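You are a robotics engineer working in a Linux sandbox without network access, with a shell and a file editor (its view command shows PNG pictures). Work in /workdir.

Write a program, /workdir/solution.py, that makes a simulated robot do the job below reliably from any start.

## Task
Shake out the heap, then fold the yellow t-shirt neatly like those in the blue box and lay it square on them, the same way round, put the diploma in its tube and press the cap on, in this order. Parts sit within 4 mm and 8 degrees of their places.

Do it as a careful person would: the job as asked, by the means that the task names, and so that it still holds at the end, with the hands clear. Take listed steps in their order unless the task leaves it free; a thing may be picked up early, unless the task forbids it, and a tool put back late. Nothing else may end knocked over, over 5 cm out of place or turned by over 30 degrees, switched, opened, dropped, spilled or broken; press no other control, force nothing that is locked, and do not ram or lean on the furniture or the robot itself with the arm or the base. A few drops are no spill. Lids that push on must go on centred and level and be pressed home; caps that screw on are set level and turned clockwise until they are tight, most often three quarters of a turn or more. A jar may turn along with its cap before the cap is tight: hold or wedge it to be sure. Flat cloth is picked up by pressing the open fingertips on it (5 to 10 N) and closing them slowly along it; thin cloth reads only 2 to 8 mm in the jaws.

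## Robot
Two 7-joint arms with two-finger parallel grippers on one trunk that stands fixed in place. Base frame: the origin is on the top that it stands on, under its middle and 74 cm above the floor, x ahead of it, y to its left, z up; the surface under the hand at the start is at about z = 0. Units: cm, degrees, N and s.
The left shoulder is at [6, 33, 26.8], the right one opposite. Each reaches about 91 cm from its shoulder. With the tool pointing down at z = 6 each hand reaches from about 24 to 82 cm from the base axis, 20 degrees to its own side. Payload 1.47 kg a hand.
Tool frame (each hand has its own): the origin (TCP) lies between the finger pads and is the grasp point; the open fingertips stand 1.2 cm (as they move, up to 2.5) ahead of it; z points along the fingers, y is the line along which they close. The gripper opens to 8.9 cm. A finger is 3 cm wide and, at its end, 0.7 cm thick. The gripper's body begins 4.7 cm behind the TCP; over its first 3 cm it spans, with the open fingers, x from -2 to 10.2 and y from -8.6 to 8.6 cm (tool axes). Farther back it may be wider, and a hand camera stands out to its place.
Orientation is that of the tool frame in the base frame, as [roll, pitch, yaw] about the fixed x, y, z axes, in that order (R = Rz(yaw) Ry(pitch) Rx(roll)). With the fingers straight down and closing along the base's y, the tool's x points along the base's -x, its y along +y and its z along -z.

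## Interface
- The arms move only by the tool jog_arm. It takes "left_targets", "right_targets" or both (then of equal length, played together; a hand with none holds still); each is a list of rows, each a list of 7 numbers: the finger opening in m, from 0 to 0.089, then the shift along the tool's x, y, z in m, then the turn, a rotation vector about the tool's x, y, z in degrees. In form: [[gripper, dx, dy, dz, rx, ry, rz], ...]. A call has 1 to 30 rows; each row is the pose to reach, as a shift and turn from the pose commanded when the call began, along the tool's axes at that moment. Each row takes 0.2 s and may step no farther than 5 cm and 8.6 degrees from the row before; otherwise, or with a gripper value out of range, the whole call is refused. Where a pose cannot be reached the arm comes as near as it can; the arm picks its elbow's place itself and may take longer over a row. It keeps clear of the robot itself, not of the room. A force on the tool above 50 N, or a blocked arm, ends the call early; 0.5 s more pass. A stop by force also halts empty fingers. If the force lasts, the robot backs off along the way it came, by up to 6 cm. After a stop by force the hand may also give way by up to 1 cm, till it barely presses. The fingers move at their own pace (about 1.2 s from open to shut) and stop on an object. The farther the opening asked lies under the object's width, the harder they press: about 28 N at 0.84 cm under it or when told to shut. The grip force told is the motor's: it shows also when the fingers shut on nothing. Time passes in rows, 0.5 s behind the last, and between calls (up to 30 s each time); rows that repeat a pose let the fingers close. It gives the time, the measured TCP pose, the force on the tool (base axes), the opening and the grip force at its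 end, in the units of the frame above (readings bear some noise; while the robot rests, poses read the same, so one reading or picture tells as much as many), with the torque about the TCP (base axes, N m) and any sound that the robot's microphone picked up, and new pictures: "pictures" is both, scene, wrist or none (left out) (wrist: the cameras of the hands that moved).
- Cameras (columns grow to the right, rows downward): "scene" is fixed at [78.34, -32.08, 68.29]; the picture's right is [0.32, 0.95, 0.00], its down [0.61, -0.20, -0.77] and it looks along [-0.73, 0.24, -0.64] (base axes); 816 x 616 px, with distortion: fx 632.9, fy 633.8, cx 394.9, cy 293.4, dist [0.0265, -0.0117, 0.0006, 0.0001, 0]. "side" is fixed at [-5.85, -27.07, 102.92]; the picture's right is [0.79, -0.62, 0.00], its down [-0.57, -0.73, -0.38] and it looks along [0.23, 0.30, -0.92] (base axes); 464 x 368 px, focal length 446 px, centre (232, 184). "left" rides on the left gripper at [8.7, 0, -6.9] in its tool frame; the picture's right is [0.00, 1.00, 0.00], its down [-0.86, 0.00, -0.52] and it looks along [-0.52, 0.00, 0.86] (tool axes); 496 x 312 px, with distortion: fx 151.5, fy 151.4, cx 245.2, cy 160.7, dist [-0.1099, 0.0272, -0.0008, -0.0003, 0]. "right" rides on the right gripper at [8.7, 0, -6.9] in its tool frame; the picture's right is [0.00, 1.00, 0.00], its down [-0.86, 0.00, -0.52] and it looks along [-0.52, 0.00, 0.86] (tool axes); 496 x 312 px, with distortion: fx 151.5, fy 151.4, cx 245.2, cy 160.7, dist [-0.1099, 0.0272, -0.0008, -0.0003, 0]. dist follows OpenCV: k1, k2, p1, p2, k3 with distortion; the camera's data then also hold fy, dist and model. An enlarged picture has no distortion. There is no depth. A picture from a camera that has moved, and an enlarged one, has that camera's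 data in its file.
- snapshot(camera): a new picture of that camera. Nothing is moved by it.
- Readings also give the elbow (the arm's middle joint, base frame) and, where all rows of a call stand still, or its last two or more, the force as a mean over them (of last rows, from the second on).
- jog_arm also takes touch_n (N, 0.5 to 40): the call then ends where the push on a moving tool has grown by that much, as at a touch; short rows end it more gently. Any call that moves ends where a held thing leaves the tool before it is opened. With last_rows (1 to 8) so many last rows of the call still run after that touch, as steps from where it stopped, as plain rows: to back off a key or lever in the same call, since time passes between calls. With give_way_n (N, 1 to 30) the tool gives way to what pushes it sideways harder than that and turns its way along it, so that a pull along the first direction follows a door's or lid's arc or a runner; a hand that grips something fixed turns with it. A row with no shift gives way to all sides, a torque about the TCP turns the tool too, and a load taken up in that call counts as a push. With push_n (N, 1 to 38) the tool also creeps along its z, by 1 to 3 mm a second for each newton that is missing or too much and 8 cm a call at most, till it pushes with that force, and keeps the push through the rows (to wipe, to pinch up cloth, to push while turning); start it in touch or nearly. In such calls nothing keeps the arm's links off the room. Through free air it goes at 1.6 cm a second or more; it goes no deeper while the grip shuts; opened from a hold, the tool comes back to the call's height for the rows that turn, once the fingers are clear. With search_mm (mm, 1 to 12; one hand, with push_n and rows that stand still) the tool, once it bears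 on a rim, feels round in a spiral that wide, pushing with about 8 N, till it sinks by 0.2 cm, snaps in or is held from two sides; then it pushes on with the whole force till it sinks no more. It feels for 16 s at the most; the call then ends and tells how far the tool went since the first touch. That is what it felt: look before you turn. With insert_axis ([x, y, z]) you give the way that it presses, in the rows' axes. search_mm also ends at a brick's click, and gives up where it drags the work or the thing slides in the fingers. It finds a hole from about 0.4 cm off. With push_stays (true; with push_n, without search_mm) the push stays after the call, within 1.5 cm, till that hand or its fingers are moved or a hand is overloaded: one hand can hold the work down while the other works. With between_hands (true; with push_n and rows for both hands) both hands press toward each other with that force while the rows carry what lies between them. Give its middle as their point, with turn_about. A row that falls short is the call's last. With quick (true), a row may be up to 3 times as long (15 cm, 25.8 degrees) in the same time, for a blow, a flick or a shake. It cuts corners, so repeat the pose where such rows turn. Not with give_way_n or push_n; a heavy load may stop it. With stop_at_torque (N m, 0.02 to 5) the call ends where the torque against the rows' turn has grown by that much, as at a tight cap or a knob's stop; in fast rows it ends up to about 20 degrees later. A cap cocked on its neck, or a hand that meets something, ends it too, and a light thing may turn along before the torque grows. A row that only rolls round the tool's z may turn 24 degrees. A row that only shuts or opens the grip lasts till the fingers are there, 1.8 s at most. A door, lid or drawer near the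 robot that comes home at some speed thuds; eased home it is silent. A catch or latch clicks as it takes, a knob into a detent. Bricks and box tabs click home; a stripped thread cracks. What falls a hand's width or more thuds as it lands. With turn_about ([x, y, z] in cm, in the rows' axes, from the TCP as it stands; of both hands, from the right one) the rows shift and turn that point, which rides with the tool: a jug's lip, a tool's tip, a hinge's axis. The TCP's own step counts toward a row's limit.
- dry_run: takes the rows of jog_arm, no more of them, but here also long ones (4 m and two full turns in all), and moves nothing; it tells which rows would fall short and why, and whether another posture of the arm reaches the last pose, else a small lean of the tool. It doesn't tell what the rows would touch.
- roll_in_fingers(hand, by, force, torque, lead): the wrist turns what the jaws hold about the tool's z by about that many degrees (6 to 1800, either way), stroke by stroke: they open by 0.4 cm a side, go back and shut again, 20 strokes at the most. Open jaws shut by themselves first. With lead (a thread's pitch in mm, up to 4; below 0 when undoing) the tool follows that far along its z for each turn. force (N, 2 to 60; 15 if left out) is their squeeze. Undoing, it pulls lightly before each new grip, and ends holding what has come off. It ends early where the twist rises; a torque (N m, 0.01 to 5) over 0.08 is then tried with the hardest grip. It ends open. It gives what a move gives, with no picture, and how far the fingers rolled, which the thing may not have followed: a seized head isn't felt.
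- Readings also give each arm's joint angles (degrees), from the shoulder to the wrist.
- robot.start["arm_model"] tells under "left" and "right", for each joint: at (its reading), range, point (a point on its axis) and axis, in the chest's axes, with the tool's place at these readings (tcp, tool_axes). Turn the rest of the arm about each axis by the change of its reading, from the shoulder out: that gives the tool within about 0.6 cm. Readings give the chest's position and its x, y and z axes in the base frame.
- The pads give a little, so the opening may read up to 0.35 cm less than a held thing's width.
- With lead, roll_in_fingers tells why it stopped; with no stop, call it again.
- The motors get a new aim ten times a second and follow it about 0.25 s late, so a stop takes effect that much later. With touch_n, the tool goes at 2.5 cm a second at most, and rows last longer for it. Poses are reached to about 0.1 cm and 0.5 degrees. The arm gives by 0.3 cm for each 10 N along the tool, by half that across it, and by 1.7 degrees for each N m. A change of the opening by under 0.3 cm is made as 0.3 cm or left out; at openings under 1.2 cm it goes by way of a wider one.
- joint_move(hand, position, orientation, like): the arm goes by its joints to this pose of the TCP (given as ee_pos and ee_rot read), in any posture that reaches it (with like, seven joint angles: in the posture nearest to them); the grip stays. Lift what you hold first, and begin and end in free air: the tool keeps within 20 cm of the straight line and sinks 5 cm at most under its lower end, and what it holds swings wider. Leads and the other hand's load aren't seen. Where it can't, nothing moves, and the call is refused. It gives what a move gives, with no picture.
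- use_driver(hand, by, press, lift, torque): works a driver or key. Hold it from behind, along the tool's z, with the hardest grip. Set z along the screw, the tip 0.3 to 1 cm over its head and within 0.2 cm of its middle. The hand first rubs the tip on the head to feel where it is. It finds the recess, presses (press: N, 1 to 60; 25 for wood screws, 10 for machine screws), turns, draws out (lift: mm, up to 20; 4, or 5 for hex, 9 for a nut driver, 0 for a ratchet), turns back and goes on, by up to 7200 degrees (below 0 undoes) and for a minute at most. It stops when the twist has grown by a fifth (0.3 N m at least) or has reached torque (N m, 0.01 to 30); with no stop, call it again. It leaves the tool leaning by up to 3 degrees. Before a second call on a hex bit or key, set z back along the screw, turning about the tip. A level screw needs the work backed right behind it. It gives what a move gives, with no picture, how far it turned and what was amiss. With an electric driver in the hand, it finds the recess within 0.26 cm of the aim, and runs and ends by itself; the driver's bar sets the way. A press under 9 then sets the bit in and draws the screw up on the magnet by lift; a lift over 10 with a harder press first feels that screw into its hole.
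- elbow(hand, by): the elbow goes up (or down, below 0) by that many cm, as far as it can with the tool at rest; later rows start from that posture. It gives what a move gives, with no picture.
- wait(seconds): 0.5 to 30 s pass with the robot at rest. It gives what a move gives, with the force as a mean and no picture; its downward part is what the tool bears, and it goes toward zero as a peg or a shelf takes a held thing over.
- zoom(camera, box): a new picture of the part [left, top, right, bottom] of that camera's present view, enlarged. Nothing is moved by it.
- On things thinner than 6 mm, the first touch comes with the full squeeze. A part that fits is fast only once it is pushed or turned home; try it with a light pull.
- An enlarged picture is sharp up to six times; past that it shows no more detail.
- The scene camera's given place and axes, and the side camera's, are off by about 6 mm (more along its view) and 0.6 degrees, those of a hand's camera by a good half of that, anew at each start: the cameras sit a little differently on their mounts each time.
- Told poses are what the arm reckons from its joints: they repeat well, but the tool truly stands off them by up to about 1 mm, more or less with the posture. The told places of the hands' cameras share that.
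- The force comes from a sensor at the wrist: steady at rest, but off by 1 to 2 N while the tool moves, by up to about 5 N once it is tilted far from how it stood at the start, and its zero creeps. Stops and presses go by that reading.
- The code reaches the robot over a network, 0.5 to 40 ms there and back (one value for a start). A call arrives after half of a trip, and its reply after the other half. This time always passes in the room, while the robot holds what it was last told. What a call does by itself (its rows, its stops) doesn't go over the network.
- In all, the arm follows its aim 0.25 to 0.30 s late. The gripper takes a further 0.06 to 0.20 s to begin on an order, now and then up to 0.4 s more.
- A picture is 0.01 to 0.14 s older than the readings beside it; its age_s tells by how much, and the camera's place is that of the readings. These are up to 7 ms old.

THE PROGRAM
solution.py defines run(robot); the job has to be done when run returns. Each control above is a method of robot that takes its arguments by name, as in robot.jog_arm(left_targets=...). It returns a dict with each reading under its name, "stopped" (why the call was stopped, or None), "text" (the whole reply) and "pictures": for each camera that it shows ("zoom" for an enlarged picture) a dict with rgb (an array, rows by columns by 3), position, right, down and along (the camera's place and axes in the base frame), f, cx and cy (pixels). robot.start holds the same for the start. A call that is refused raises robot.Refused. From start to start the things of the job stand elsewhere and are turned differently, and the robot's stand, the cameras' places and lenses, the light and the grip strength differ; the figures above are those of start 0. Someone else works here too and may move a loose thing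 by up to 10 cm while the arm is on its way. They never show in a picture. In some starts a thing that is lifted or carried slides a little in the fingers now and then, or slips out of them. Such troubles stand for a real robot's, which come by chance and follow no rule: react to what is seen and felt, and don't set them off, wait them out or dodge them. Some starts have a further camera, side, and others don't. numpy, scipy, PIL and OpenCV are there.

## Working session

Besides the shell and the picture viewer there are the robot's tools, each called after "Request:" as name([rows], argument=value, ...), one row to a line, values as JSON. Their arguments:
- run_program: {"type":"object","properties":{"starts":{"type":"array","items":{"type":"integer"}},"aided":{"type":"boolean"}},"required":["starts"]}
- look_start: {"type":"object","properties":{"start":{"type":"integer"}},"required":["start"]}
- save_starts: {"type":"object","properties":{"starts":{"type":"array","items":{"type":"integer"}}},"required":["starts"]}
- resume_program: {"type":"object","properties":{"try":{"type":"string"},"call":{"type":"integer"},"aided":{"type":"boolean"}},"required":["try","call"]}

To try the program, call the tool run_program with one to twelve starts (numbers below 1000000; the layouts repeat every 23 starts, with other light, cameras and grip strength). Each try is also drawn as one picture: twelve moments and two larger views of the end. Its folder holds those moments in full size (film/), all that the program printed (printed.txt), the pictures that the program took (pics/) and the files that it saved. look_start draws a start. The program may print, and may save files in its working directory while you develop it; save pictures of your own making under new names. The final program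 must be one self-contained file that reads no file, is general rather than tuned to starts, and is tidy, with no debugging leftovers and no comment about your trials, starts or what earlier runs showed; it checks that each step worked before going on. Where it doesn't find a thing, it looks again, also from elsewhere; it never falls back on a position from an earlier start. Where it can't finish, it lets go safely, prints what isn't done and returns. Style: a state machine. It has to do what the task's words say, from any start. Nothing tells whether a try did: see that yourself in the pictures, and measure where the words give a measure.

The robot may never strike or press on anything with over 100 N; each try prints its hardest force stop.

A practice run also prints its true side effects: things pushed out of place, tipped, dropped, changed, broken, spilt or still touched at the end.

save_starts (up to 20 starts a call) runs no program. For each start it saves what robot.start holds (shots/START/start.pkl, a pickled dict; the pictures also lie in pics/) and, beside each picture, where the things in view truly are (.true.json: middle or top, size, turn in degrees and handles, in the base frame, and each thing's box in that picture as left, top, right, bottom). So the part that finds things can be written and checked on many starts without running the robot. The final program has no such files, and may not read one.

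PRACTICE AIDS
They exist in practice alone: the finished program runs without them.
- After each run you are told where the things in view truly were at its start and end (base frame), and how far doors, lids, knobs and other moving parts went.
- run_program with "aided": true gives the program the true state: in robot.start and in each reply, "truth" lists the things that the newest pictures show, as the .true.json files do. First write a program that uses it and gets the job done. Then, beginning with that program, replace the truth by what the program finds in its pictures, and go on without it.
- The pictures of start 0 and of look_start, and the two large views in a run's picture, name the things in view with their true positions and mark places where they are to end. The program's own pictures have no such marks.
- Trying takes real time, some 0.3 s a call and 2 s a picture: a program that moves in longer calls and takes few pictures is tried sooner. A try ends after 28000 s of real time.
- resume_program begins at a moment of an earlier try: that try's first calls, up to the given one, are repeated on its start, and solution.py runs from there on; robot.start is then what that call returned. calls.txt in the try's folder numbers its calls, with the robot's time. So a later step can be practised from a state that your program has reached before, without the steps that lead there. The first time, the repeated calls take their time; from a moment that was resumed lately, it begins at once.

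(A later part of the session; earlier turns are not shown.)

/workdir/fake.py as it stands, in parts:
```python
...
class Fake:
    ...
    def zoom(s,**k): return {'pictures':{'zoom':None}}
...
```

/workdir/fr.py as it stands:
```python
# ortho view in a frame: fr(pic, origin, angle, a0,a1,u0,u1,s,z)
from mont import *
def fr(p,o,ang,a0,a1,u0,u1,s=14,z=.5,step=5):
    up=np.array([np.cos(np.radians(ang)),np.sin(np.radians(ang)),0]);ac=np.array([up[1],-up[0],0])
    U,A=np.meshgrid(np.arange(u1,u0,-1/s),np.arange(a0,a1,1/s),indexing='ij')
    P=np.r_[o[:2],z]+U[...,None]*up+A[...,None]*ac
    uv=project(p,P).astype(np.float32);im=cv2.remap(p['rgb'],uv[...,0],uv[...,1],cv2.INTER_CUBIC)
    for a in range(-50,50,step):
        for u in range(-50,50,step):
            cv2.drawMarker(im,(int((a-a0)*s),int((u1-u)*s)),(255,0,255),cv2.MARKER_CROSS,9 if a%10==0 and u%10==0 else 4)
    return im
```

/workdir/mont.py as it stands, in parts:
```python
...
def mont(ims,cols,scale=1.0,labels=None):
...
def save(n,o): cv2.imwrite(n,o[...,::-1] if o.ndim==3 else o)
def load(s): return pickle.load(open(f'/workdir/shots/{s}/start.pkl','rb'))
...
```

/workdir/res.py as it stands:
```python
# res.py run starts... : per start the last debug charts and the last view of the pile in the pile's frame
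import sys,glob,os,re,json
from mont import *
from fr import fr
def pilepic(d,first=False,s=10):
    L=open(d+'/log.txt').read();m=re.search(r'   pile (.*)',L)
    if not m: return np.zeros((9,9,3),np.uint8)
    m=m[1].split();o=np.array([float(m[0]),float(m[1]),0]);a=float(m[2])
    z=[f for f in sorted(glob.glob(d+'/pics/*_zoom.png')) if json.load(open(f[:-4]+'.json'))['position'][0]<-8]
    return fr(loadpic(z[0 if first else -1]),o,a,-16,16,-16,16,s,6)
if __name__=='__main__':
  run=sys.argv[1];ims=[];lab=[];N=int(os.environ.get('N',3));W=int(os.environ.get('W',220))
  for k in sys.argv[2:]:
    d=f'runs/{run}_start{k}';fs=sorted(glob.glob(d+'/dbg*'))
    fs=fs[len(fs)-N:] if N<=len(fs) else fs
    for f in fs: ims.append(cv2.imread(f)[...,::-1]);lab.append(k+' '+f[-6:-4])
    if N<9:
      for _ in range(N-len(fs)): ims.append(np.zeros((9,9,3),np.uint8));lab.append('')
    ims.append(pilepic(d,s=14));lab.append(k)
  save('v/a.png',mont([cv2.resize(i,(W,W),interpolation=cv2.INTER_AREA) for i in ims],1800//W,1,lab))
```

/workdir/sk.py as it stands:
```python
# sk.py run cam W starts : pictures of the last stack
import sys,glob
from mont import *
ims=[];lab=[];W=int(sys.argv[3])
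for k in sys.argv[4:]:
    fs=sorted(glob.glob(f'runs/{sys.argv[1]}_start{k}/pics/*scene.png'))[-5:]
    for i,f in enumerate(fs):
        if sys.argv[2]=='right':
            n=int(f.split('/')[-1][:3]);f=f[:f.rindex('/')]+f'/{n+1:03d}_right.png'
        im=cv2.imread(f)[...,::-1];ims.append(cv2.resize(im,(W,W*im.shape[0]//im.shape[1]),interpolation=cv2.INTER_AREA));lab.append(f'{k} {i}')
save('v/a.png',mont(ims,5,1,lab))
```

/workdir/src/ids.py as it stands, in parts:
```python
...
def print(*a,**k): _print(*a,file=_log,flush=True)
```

View /workdir/v/a.png

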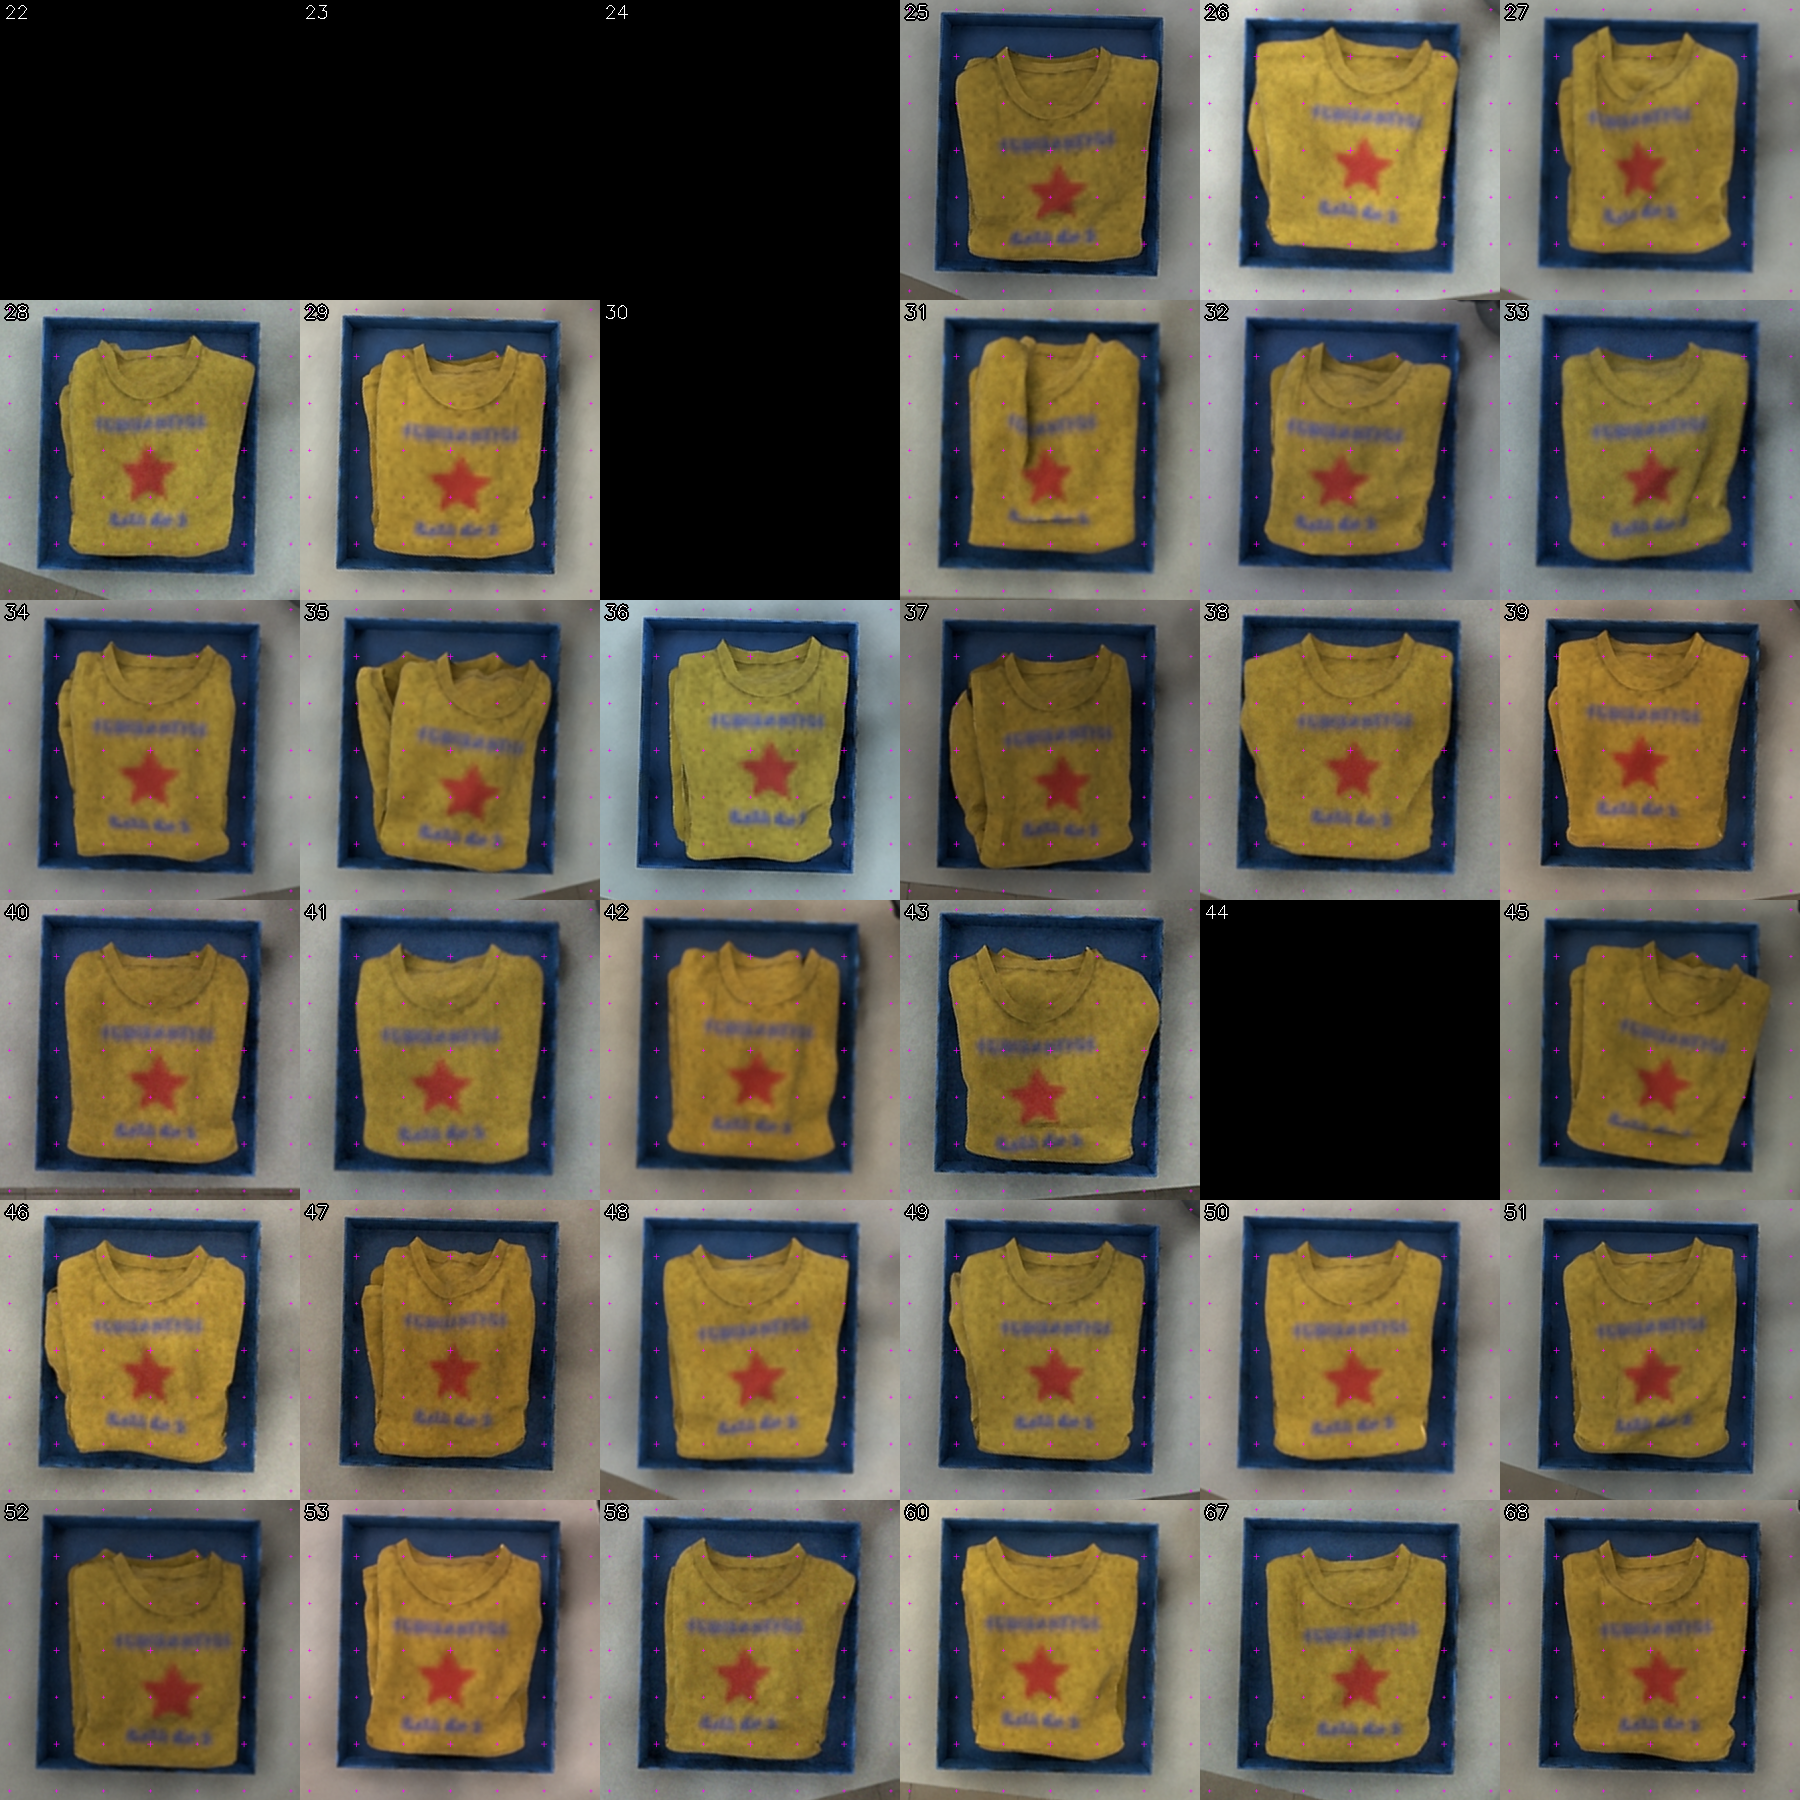

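```bash
cd /workdir; for d in runs/021_start* runs/022_start*; do echo -n "${d#runs/} "; grep SHOW $d/log.txt | tail -1; done
```

```text
021_start34    SHOW [3.6, 21.3, 91.5, 42.5, -1.1, -14.0] 6.7/8.7 6.9/8.3 7.3/8.5 7.7/8.5 8.7/8.5
021_start35    SHOW [5.3, 18.2, 86.2, 42.1, 0.2, -14.3] 7.0/8.1 7.0/7.5 7.3/7.6 7.6/7.6 7.8/7.7
021_start36    SHOW [2.1, 20.0, 91.5, 42.8, 0.4, -13.8] 7.6/8.4 7.4/7.8 7.4/8.0 7.5/7.8 7.6/7.6
021_start37    SHOW [0.7, 20.8, 92.5, 42.5, -0.6, -14.0] 7.3/8.9 7.8/8.6 7.9/8.5 8.0/8.3 8.2/8.1
021_start38    SHOW [1.6, 20.9, 92.1, 43.1, -0.5, -14.1] 8.7/8.7 8.4/8.2 8.6/8.2 8.5/7.9 8.1/8.1
021_start39    SHOW [1.3, 20.2, 97.1, 42.5, -0.7, -13.7] 8.6/7.6 8.5/7.4 8.2/7.5 7.8/7.5 7.8/7.7
021_start40    SHOW [4.7, 22.9, 89.8, 44.1, -0.2, -14.3] 8.0/8.8 8.2/8.4 8.2/8.4 8.0/8.4 8.1/7.9
021_start41    SHOW [0.1, 22.7, 95.2, 44.2, -0.5, -14.5] 8.6/8.3 8.5/8.1 8.3/8.0 8.2/8.2 8.4/8.4
021_start42    SHOW [3.6, 21.0, 90.8, 43.0, -0.2, -14.0] 8.1/8.2 8.2/8.0 8.1/7.9 8.2/8.0 8.2/8.2
021_start43    SHOW [1.3, 23.9, 93.2, 44.5, -0.6, -14.6] 8.4/7.9 8.8/7.9 8.8/8.3 8.8/8.5 8.5/8.6
021_start44    SHOW [4.4, 18.2, 90.2, 41.1, 2.0, -14.5] 17.1/16.3 18.1/16.5 15.1/14.3 14.3/15.3 14.8/15.0
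021_start45    SHOW [3.3, 21.8, 93.3, 43.0, -0.6, -14.1] 8.1/8.3 8.1/8.1 7.8/8.4 8.0/8.4 8.3/8.2
022_start46    SHOW [1.0, 17.8, 94.1, 41.3, -0.5, -14.0] 9.1/7.5 8.8/7.4 8.5/7.6 8.4/8.0 8.2/8.2
022_start47    SHOW [3.7, 21.2, 91.9, 42.4, -0.5, -13.8] 7.0/8.1 7.4/7.8 7.7/7.9 8.1/8.0 8.3/8.3
022_start48    SHOW [2.1, 20.5, 92.3, 43.2, -0.1, -14.2] 7.7/8.3 7.8/7.8 7.9/7.7 8.0/7.8 7.8/7.8
022_start49    SHOW [0.6, 20.4, 95.0, 43.3, -0.2, -14.2] 8.2/8.2 8.3/7.9 8.2/8.1 8.2/8.2 8.1/8.2
022_start50    SHOW [2.0, 21.6, 92.7, 43.6, -0.2, -14.2] 7.6/8.2 7.3/7.9 7.4/7.7 7.4/7.6 7.8/7.7
022_start51    SHOW [2.7, 21.5, 89.8, 43.4, -0.7, -14.0] 7.4/8.6 7.5/8.3 7.5/8.3 7.7/8.3 8.1/8.1
022_start52    SHOW [1.1, 21.0, 91.1, 43.9, 0.2, -14.3] 7.1/8.8 7.5/8.5 8.0/8.4 8.1/8.5 8.6/8.5
022_start53    SHOW [1.6, 21.3, 95.1, 43.8, -0.3, -14.2] 8.7/7.2 8.5/7.2 8.5/7.7 8.2/7.9 7.9/8.1
022_start58    SHOW [2.1, 22.1, 93.4, 43.4, -1.1, -13.9] 8.4/7.9 8.4/7.7 8.3/8.0 8.3/8.0 8.3/8.4
022_start60    SHOW [3.0, 21.1, 95.8, 42.8, -0.7, -13.8] 9.7/6.6 8.6/6.6 8.1/7.0 7.9/7.2 7.8/7.9
022_start67    SHOW [1.1, 21.0, 93.1, 43.3, 0.5, -14.0] 8.3/9.0 8.1/8.7 8.0/8.5 7.9/8.2 8.0/8.0
022_start68    SHOW [3.4, 20.3, 92.9, 42.6, 0.3, -14.3] 9.1/7.9 8.5/7.7 8.2/7.8 7.9/8.0 8.4/8.0
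```

```bash
cd /workdir; python sk.py 022 right 360 48 58 68 50 51 52
```

```text
(no output)
```

View /workdir/v/a.png

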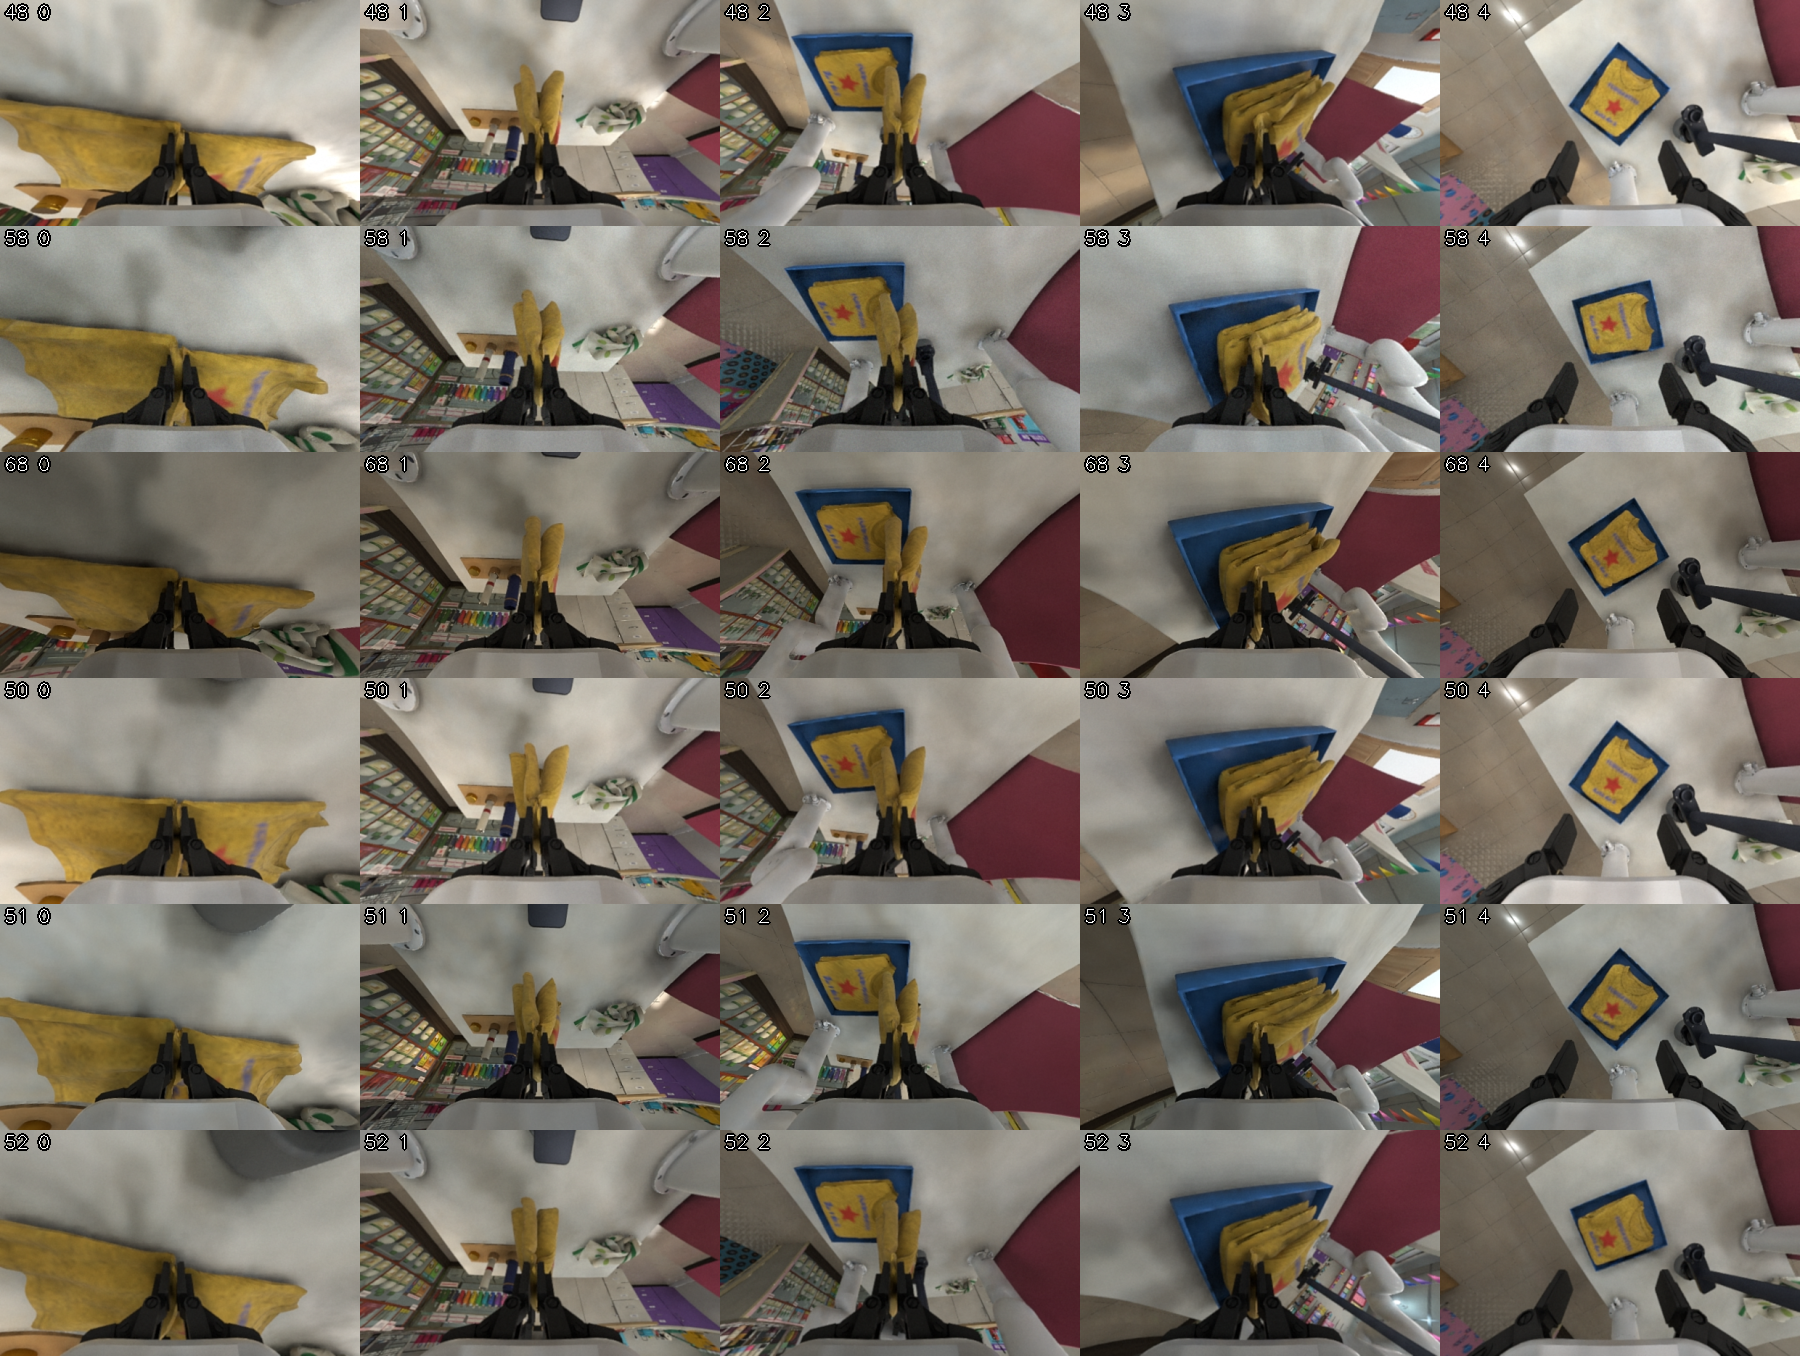

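```bash
cd /workdir; ls shots | tr '\n' ' '; ls shots/1/pics; python - <<'E'
import json,glob
for s in (0,1,2,3):
  seen=set()
  for f in glob.glob(f'shots/{s}/pics/*.true.json'):
    T=json.load(open(f))
    for t in (T if isinstance(T,list) else T.get('things',T)):
        n=json.dumps({k:v for k,v in t.items() if k!='box'}) if isinstance(t,dict) else str(t)
        if n not in seen and ('shirt' in n or 'box' in n or 'pile' in n): seen.add(n);print(s,n[:700])
E
```

```text
0 1 10 11 12 13 14 15 16 17 18 19 2 20 21 22 23 24 25 26 27 28 29 3 30 31 32 33 34 35 36 37 38 39 4 5 6 7 8 9 000_left.json
000_left.png
000_left.true.json
000_right.json
000_right.png
000_right.true.json
000_scene.json
000_scene.png
000_scene.true.json
000_side.json
000_side.png
000_side.true.json
0 {"name": "yellow t-shirt", "centre": [17.8, -11.0, 3.2], "corners": [[22.5, -22.7, 0.8], [27.6, -15.4, 0.2], [10.7, -1.0, 0.4], [7.7, -5.9, 0.4]], "top_z": 11.1, "own_corners": [[9.9, -11.5, 0.2], [17.1, -10.6, 0.1], [22.7, -20.8, 0.1], [12.3, -3.3, 0.1]], "lies_open": 0.2, "neck": [26.2, -13.2, 0.5]}
1 {"name": "yellow t-shirt", "centre": [17.2, -12.8, 3.2], "corners": [[24.2, -22.8, 0.4], [27.3, -18.0, 0.4], [12.4, -1.1, 0.8], [7.3, -8.4, 0.2]], "top_z": 11.1, "own_corners": [[25.1, -12.4, 0.2], [17.9, -13.3, 0.1], [12.2, -3.0, 0.1], [22.7, -20.5, 0.1]], "lies_open": 0.2, "neck": [8.8, -10.6, 0.5]}
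2 {"name": "yellow t-shirt", "centre": [17.2, -12.8, 3.2], "corners": [[24.2, -22.8, 0.4], [27.3, -18.0, 0.4], [12.4, -1.1, 0.8], [7.3, -8.4, 0.2]], "top_z": 11.1, "own_corners": [[25.1, -12.4, 0.2], [17.9, -13.3, 0.1], [12.2, -3.0, 0.1], [22.7, -20.5, 0.1]], "lies_open": 0.2, "neck": [8.8, -10.6, 0.5]}
3 {"name": "yellow t-shirt", "centre": [17.2, -12.8, 3.2], "corners": [[24.2, -22.8, 0.4], [27.3, -18.0, 0.4], [12.4, -1.1, 0.8], [7.3, -8.4, 0.2]], "top_z": 11.1, "own_corners": [[25.1, -12.4, 0.2], [17.9, -13.3, 0.1], [12.2, -3.0, 0.1], [22.7, -20.5, 0.1]], "lies_open": 0.2, "neck": [8.8, -10.6, 0.5]}
```

View /workdir/runs/022_start50/film.png

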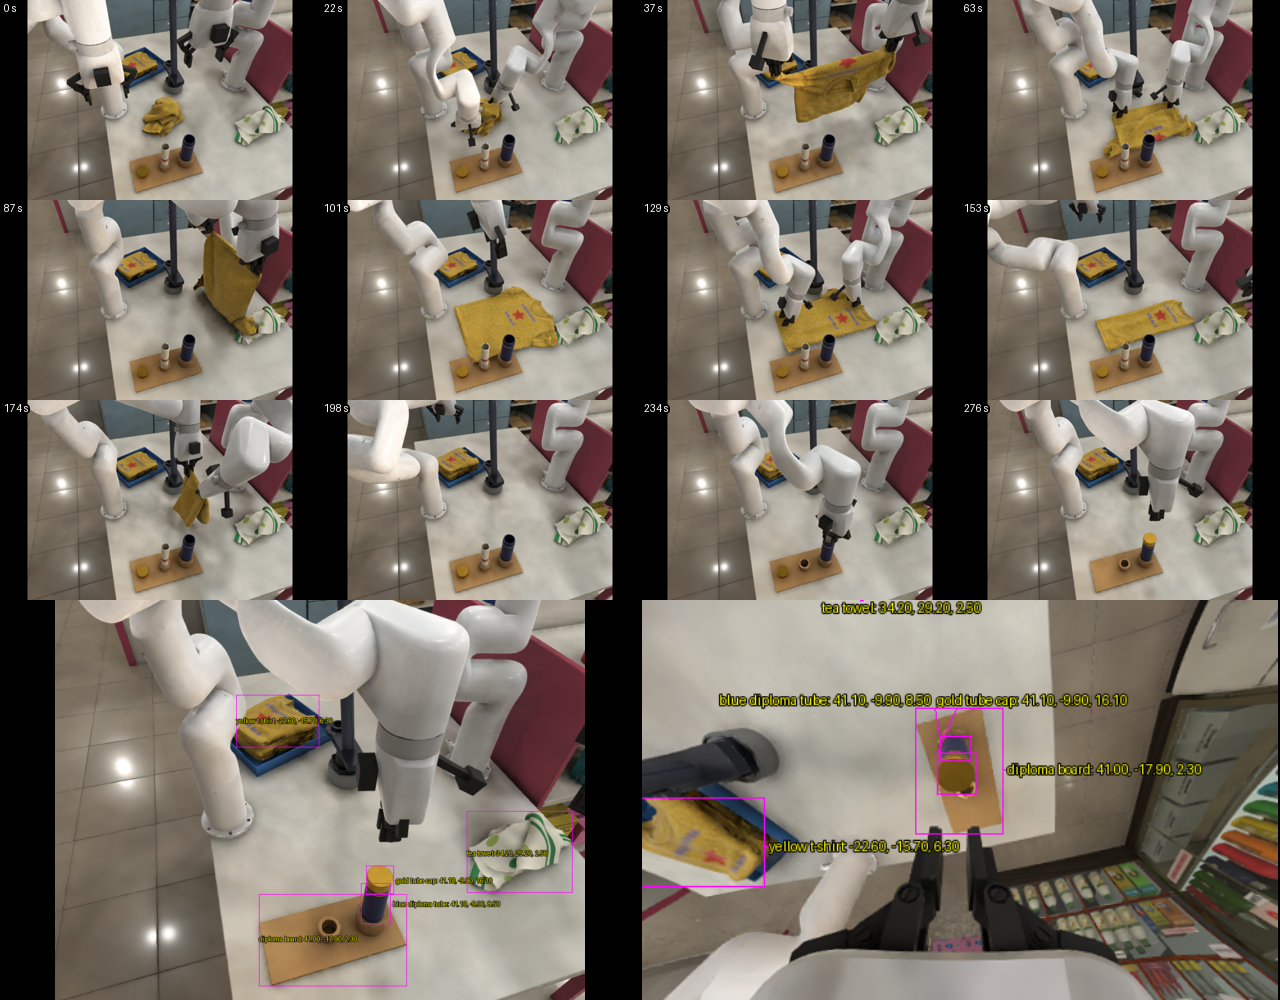

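```bash
cd /workdir; python - <<'E'
import json,glob
seen={}
for f in glob.glob(f'shots/*/pics/*.true.json'):
    T=json.load(open(f))
    for t in (T if isinstance(T,list) else T.get('things',T)):
        seen.setdefault(t['name'],(f,t))
for n,(f,t) in seen.items(): print(f,json.dumps(t)[:260])
E
```

```text
shots/3/pics/000_side.true.json {"name": "yellow t-shirt", "centre": [17.2, -12.8, 3.2], "corners": [[24.2, -22.8, 0.4], [27.3, -18.0, 0.4], [12.4, -1.1, 0.8], [7.3, -8.4, 0.2]], "top_z": 11.1, "own_corners": [[25.1, -12.4, 0.2], [17.9, -13.3, 0.1], [12.2, -3.0, 0.1], [22.7, -20.5, 0.1]], "l
shots/3/pics/000_side.true.json {"name": "rolled diploma", "centre": [41.0, -18.4, 8.0], "size": [2.7, 2.7, 14.8], "yaw": 0.0, "tilt": 0, "foot_top_z": [0.6, 15.4], "box": [348, 203, 375, 226]}
shots/3/pics/000_side.true.json {"name": "gold tube cap", "centre": [41.0, -26.9, 1.6], "size": [4.4, 4.4, 1.9], "yaw": 0.0, "tilt": 0, "foot_top_z": [0.6, 2.5], "box": [360, 242, 380, 261]}
shots/3/pics/000_side.true.json {"name": "blue diploma tube", "centre": [41.0, -9.9, 8.5], "size": [4.2, 4.2, 15.7], "yaw": 0.0, "tilt": 0, "foot_top_z": [0.6, 16.3], "box": [329, 168, 358, 199]}
shots/3/pics/000_side.true.json {"name": "diploma board", "centre": [41.0, -17.9, 2.3], "size": [12.0, 26.0, 4.6], "yaw": 0.0, "tilt": 0, "foot_top_z": [0.0, 4.6], "box": [304, 171, 397, 277]}
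shots/39/pics/000_side.true.json {"name": "tea towel", "centre": [34.2, 29.2, 2.6], "corners": [[30.5, 18.5, 1.7], [41.5, 16.7, 0.4], [36.1, 40.9, 1.7], [31.9, 42.9, 0.0]], "top_z": 8.0, "own_corners": [[36.4, 26.7, 0.2], [31.9, 42.9, 0.0], [39.6, 35.1, 1.2], [39.0, 15.2, 0.1]], "lies_open": 
```

```bash
cd /workdir; python - <<'E'
from mont import *
from res import pilepic
ims=[cv2.imread('start0/pics/000_scene.png')[...,::-1],pilepic('runs/022_start50',True,19),pilepic('runs/022_start58',True,19)]
save('v/a.png',mont(ims,3,0.73))
E
```

```text
(no output)
```

View /workdir/v/a.png

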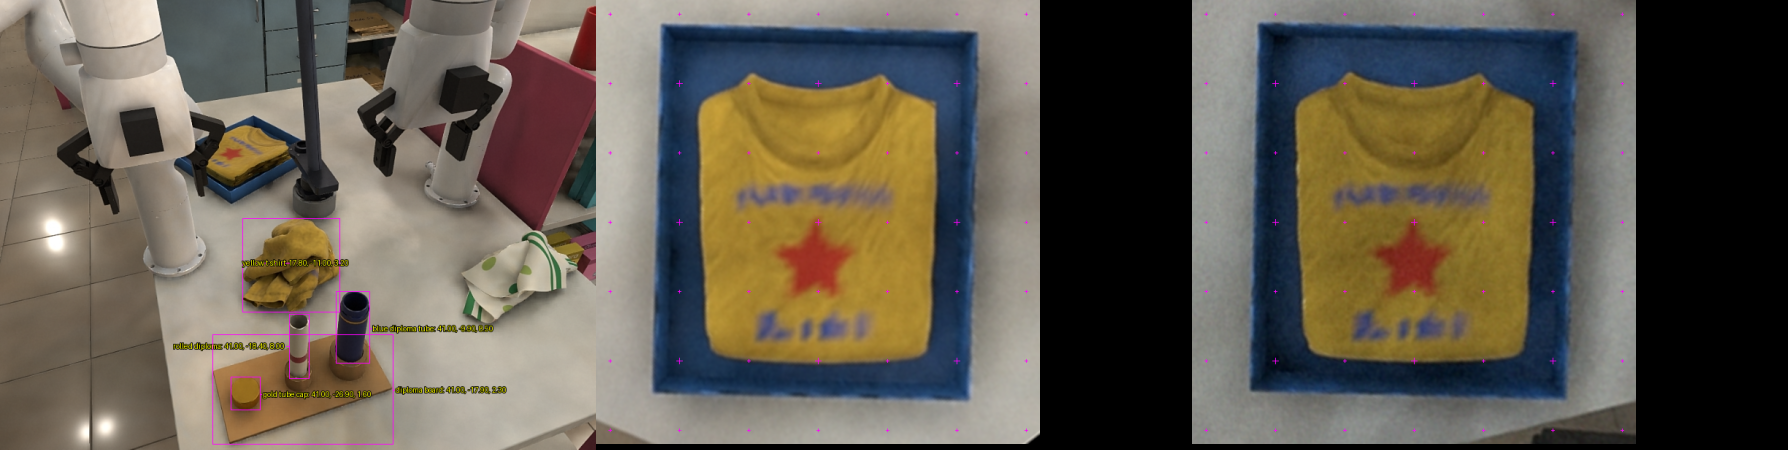

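```bash
cd /workdir; grep -H "^EXC" runs/01[4-9]_*/log.txt runs/02*/log.txt | sed 's/runs.//; s/.log.txt//' | cut -c1-190 | grep -v FORCED | tail -70; cat src/nocloth.py
```

```text
014_start2:EXC insert_diploma stopped in row 5 (right hand): the held thing left the tool; the commanded pose is now the measured one
014_start5:EXC fold_sides stopped in row 2 (left hand): the arm was blocked (upper arm on something outside); the commanded pose is now the measured one
015_start0:EXC stack stopped in row 2 (right hand): the held thing left the tool; the commanded pose is now the measured one
015_start1:EXC Refused('the controller broke the call off; the robot may have moved') [('shake_out', 1087), ('hold_up', 988), ('pinch', 969), ('play', 515), ('call', 67), ('_answer', 53)]
015_start13:EXC stack stopped in row 2 (right hand): the held thing left the tool; the commanded pose is now the measured one
015_start5:EXC stack no clear way for the arms
015_start5:EXC put_cap_on no clear way for the arms
015_start6:EXC stack stopped in row 2 (right hand): the held thing left the tool; the commanded pose is now the measured one
016_start11:EXC stack: a hand fell short of its goal
016_start11:EXC assess: the shirt is not in sight
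016_start11:EXC StopIteration() [('let_go', 1353), ('open_up', 548), ('follow', 503), ('play', 510)]
016_start14:EXC spread: no clear way for the arms
016_start14:EXC spread: no clear way for the arms
016_start14:EXC put_cap_on: the tube cannot be made out
016_start14:EXC StopIteration() [('let_go', 1353), ('open_up', 548), ('follow', 503), ('play', 510)]
016_start15:EXC put_cap_on: the tube is not in sight
016_start15:EXC StopIteration() [('let_go', 1353), ('open_up', 548), ('follow', 503), ('play', 510)]
017_start100:EXC KeyError('<lambda>') []
017_start101:EXC KeyError('<lambda>') []
017_start102:EXC KeyError('<lambda>') []
017_start103:EXC KeyError('<lambda>') []
017_start104:EXC KeyError('<lambda>') []
017_start105:EXC KeyError('<lambda>') []
017_start106:EXC KeyError('<lambda>') []
017_start107:EXC KeyError('<lambda>') []
017_start108:EXC KeyError('<lambda>') []
017_start109:EXC KeyError('<lambda>') []
017_start110:EXC KeyError('<lambda>') []
017_start111:EXC KeyError('<lambda>') []
018_start101:EXC check_cap: stopped in row 1 (right hand): the held thing left the tool; the commanded pose is now the measured one
019_start22:EXC shake_out: a hand fell short of its goal
019_start22:EXC shake_out: a hand fell short of its goal
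019_start22:EXC shake_out: a hand fell short of its goal
019_start23:EXC shake_out: the cloth is not in the fingers
019_start27:EXC fold_near_side: stopped in row 9 (left hand): the arm was blocked; the commanded pose is now the measured one
019_start29:EXC put_cap_on: the cap is not in the fingers
019_start30:EXC shake_out: stopped in row 5 (left hand): the held thing left the tool; the commanded pose is now the measured one
019_start31:EXC spread: the cloth is not in the fingers
019_start31:EXC check_stack: no clear way for the arms
019_start32:EXC insert_diploma: stopped in row 5 (right hand): the held thing left the tool; the commanded pose is now the measured one
019_start32:EXC insert_diploma: no clear way for the arms
019_start32:EXC insert_diploma: no clear way for the arms
019_start32:EXC insert_diploma: no clear way for the arms
019_start32:EXC insert_diploma: no clear way for the arms
019_start33:EXC spread: stopped in row 11 (left hand): the arm was blocked (upper arm on something outside); the commanded pose is now the measured one
019_start33:EXC check_stack: no clear way for the arms
020_start10:EXC check_stack: no clear way for the arms
020_start10:EXC check_stack: no clear way for the arms
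020_start12:EXC spread: stopped in row 12 (right hand): the force on the tool passed its limit at 50 N (the readings are from after the stop); the commanded pose is now the measured one
020_start5:EXC shake_out: a hand fell short of its goal
020_start5:EXC shake_out: a hand fell short of its goal
020_start5:EXC draw_out: the cloth is not in the fingers
020_start5:EXC shake_out: a hand fell short of its goal
020_start5:EXC shake_out: a hand fell short of its goal
020_start7:EXC assess: stopped in row 4 (left hand): the arm was blocked (upper arm on something outside); the commanded pose is now the measured one
020_start8:EXC shake_out: stopped in row 7 (left hand): the arm was blocked; the commanded pose is now the measured one
021_start35:EXC shake_out: stopped in row 12 (right hand): the arm was blocked (arm near the robot's body); the commanded pose is now the measured one
021_start35:EXC shake_out: a hand fell short of its goal
021_start35:EXC shake_out: a hand fell short of its goal
021_start35:EXC shake_out: stopped in row 16 (right hand): the arm was blocked (arm near the robot's body); the commanded pose is now the measured one
021_start37:EXC insert_diploma: the diploma is not in sight
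021_start37:EXC insert_diploma: the diploma is not in sight
021_start44:EXC RuntimeError('DEV time limit') [('_keep', 1530)]
def assess(s): return s.insert_diploma
Job.assess=assess
```

```bash
cd /workdir; N=10 W=300 python res.py 022 46
```

```text
(no output)
```

View /workdir/v/a.png

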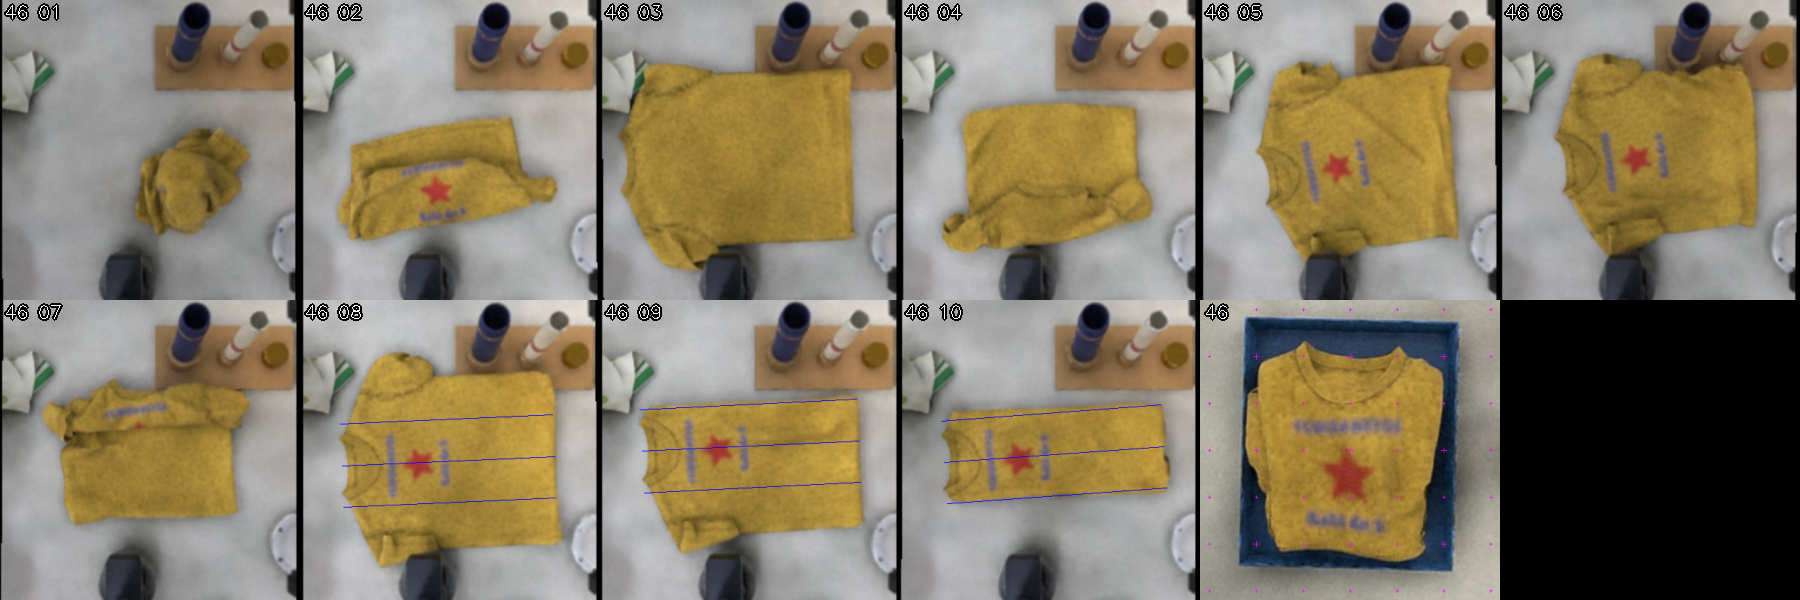

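```bash
cd /workdir; python - <<'E'
from mont import *
import glob
ims=[];lab=[]
for d in('014_start2','019_start32','019_start29'):
    fs=sorted(glob.glob(f'runs/{d}/film/*.png'))[-2:]+sorted(glob.glob(f'runs/{d}/pics/*zoom.png'))[-4::3]
    for f in fs: ims.append(cv2.resize(cv2.imread(f)[...,::-1],(450,330)));lab.append(d[4:]+f[-12:])
save('v/a.png',mont(ims,4,1,lab))
E
sed 's/ Q .*//' runs/019_start32/log.txt | awk '/STATE insert_diploma/{f=1} f' | cut -c1-170 | head -40
```

```text
STATE insert_diploma
[195.0|2465] locate r:[41.2,-10.2,21.3] [165,0,1] F[0.3,-0.1,-0.2] w8.87 <0 3.0>  
[197.2|2473] locate r:[41.2,-10.1,21.3] [165,0,0] F[0.4,-0.2,-0.5] w8.87   
[201.8|2483] locate r:[41.2,-10.0,21.3] [1,0,0] F[0.7,0.5,-0.3] w8.87   
[202.8|2487] locate r:[41.3,-10.0,21.3] [-15,0,0] F[0.4,0.0,0.3] w8.87   
   located tube [40.62, -9.69, 16.3] [41.29, -10.07, 16.3]
[203.9|2494] locate r:[41.1,-18.3,20.4] [-15,0,0] F[0.5,-0.5,0.0] w8.87 <0 3.3>  
[208.6|2503] locate r:[41.1,-18.2,20.4] [149,0,0] F[0.2,-0.1,-0.3] w8.87   
[209.5|2504] locate r:[41.0,-18.3,20.5] [165,0,0] F[0.4,0.2,0.0] w8.87   
   located diploma [41.37, -18.49, 15.4] [40.54, -18.07, 15.4]
[211.4|2510] take r:[41.0,-18.2,17.0] [120,0,0] F[0.8,-0.1,-0.2] w4.50 <0 3.3>  
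[213.6|2514] take r:[40.9,-18.3,13.0] [120,0,0] F[0.3,-0.2,-0.1] w4.50   
[215.9|2522] take r:[40.9,-18.3,13.0] [120,0,0] F[0.4,-0.1,-0.1] w2.60   
[219.0|2530] take r:[41.0,-9.8,31.2] [120,0,0] F[0.3,-0.1,-0.6] w2.60   
[219.8|2532] insert_diploma r:[40.9,-9.9,30.3] [120,0,0] F[0.4,-0.4,-0.4] w2.60   
[222.0|2538] insert_diploma r:[40.9,-9.9,26.2] [120,0,0] F[0.3,0.2,-0.4] w2.60   
[224.0|2543] insert_diploma r:[41.0,-9.9,22.2] [120,0,0] F[0.6,0.2,-0.2] w1.89  stopped in row 5 (right hand): the held thing left the tool 
EXC insert_diploma: stopped in row 5 (right hand): the held thing left the tool; the commanded pose is now the measured one
[227.5|2550] open_up l:[44.1,21.8,28.3] [30,0,0] F[0.5,0.1,-0.2] w5.52 r:[41.0,-9.9,22.2] [120,0,0] F[0.7,0.2,0.1] w4.37   
[230.3|2554] look r:[24.0,-10.0,40.2] [90,0,-15] F[0.3,-0.2,-0.2] w8.87 <0 3.3>  
[233.3|2562] limber_up l:[44.0,22.0,28.0] [-30,0,0] F[0.7,0.1,-0.2] w5.52   
[234.8|2564] limber_up r:[30.0,-20.0,32.0] [30,0,0] F[0.7,0.1,-0.1] w8.87   
STATE insert_diploma
[237.0|2569] locate r:[40.8,-9.8,21.3] [-14,0,0] F[-0.1,-0.8,-1.1] w8.87 <2 3.3>  
[241.7|2579] locate r:[41.0,-9.9,21.3] [149,0,0] F[0.5,0.0,-0.1] w8.87   
[242.7|2581] locate r:[41.0,-9.9,21.3] [165,0,0] F[0.8,0.1,0.1] w8.87   
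   located tube [41.25, -10.05, 16.3] [40.62, -9.67, 16.3]
[243.8|2585] locate r:[40.9,-18.3,20.4] [165,0,0] F[0.1,0.1,-0.4] w8.87 <0 3.3>  
[248.4|2594] locate r:[41.0,-18.3,20.4] [1,0,0] F[0.5,0.1,-0.2] w8.87   
[249.4|2596] locate r:[41.0,-18.3,20.4] [-15,0,0] F[0.5,-0.2,-0.2] w8.87   
   located diploma None None
[251.5|2601] look r:[29.6,-19.9,32.7] [21,-21,-8] F[-0.1,-0.2,-0.1] w8.87 <0 3.3>  
[252.8|2607] look r:[27.7,-10.8,32.7] [20,-21,-7] F[0.1,-0.3,0.3] w8.87 <0 3.3>  
[255.3|2614] locate r:[41.4,-9.9,20.4] [-15,0,0] F[0.3,0.2,-0.5] w8.87 <2 3.3>  
[260.0|2624] locate r:[41.4,-9.9,20.3] [149,0,0] F[0.3,0.3,0.1] w8.87   
[260.9|2626] locate r:[41.5,-9.9,20.4] [165,0,0] F[0.6,-0.1,0.0] w8.87   
   located diploma [41.08, -10.03, 15.4] [40.91, -9.74, 15.4]
   refused [{'r': [42.0, -26.0, 21.0]}, {'r': [41.0, -10.0, 17.0]}, {'r': [41.0, -10.0, 13.0]}, {'r': [41.0, -10.0, 31.0]}]
EXC insert_diploma: no clear way for the arms
[264.9|2635] open_up l:[44.0,22.0,28.0] [-30,0,0] F[0.6,-0.1,-0.4] w8.00 r:[41.5,-9.9,20.4] [165,0,0] F[0.6,-0.1,0.0] w8.87 <3 0.4>  
```

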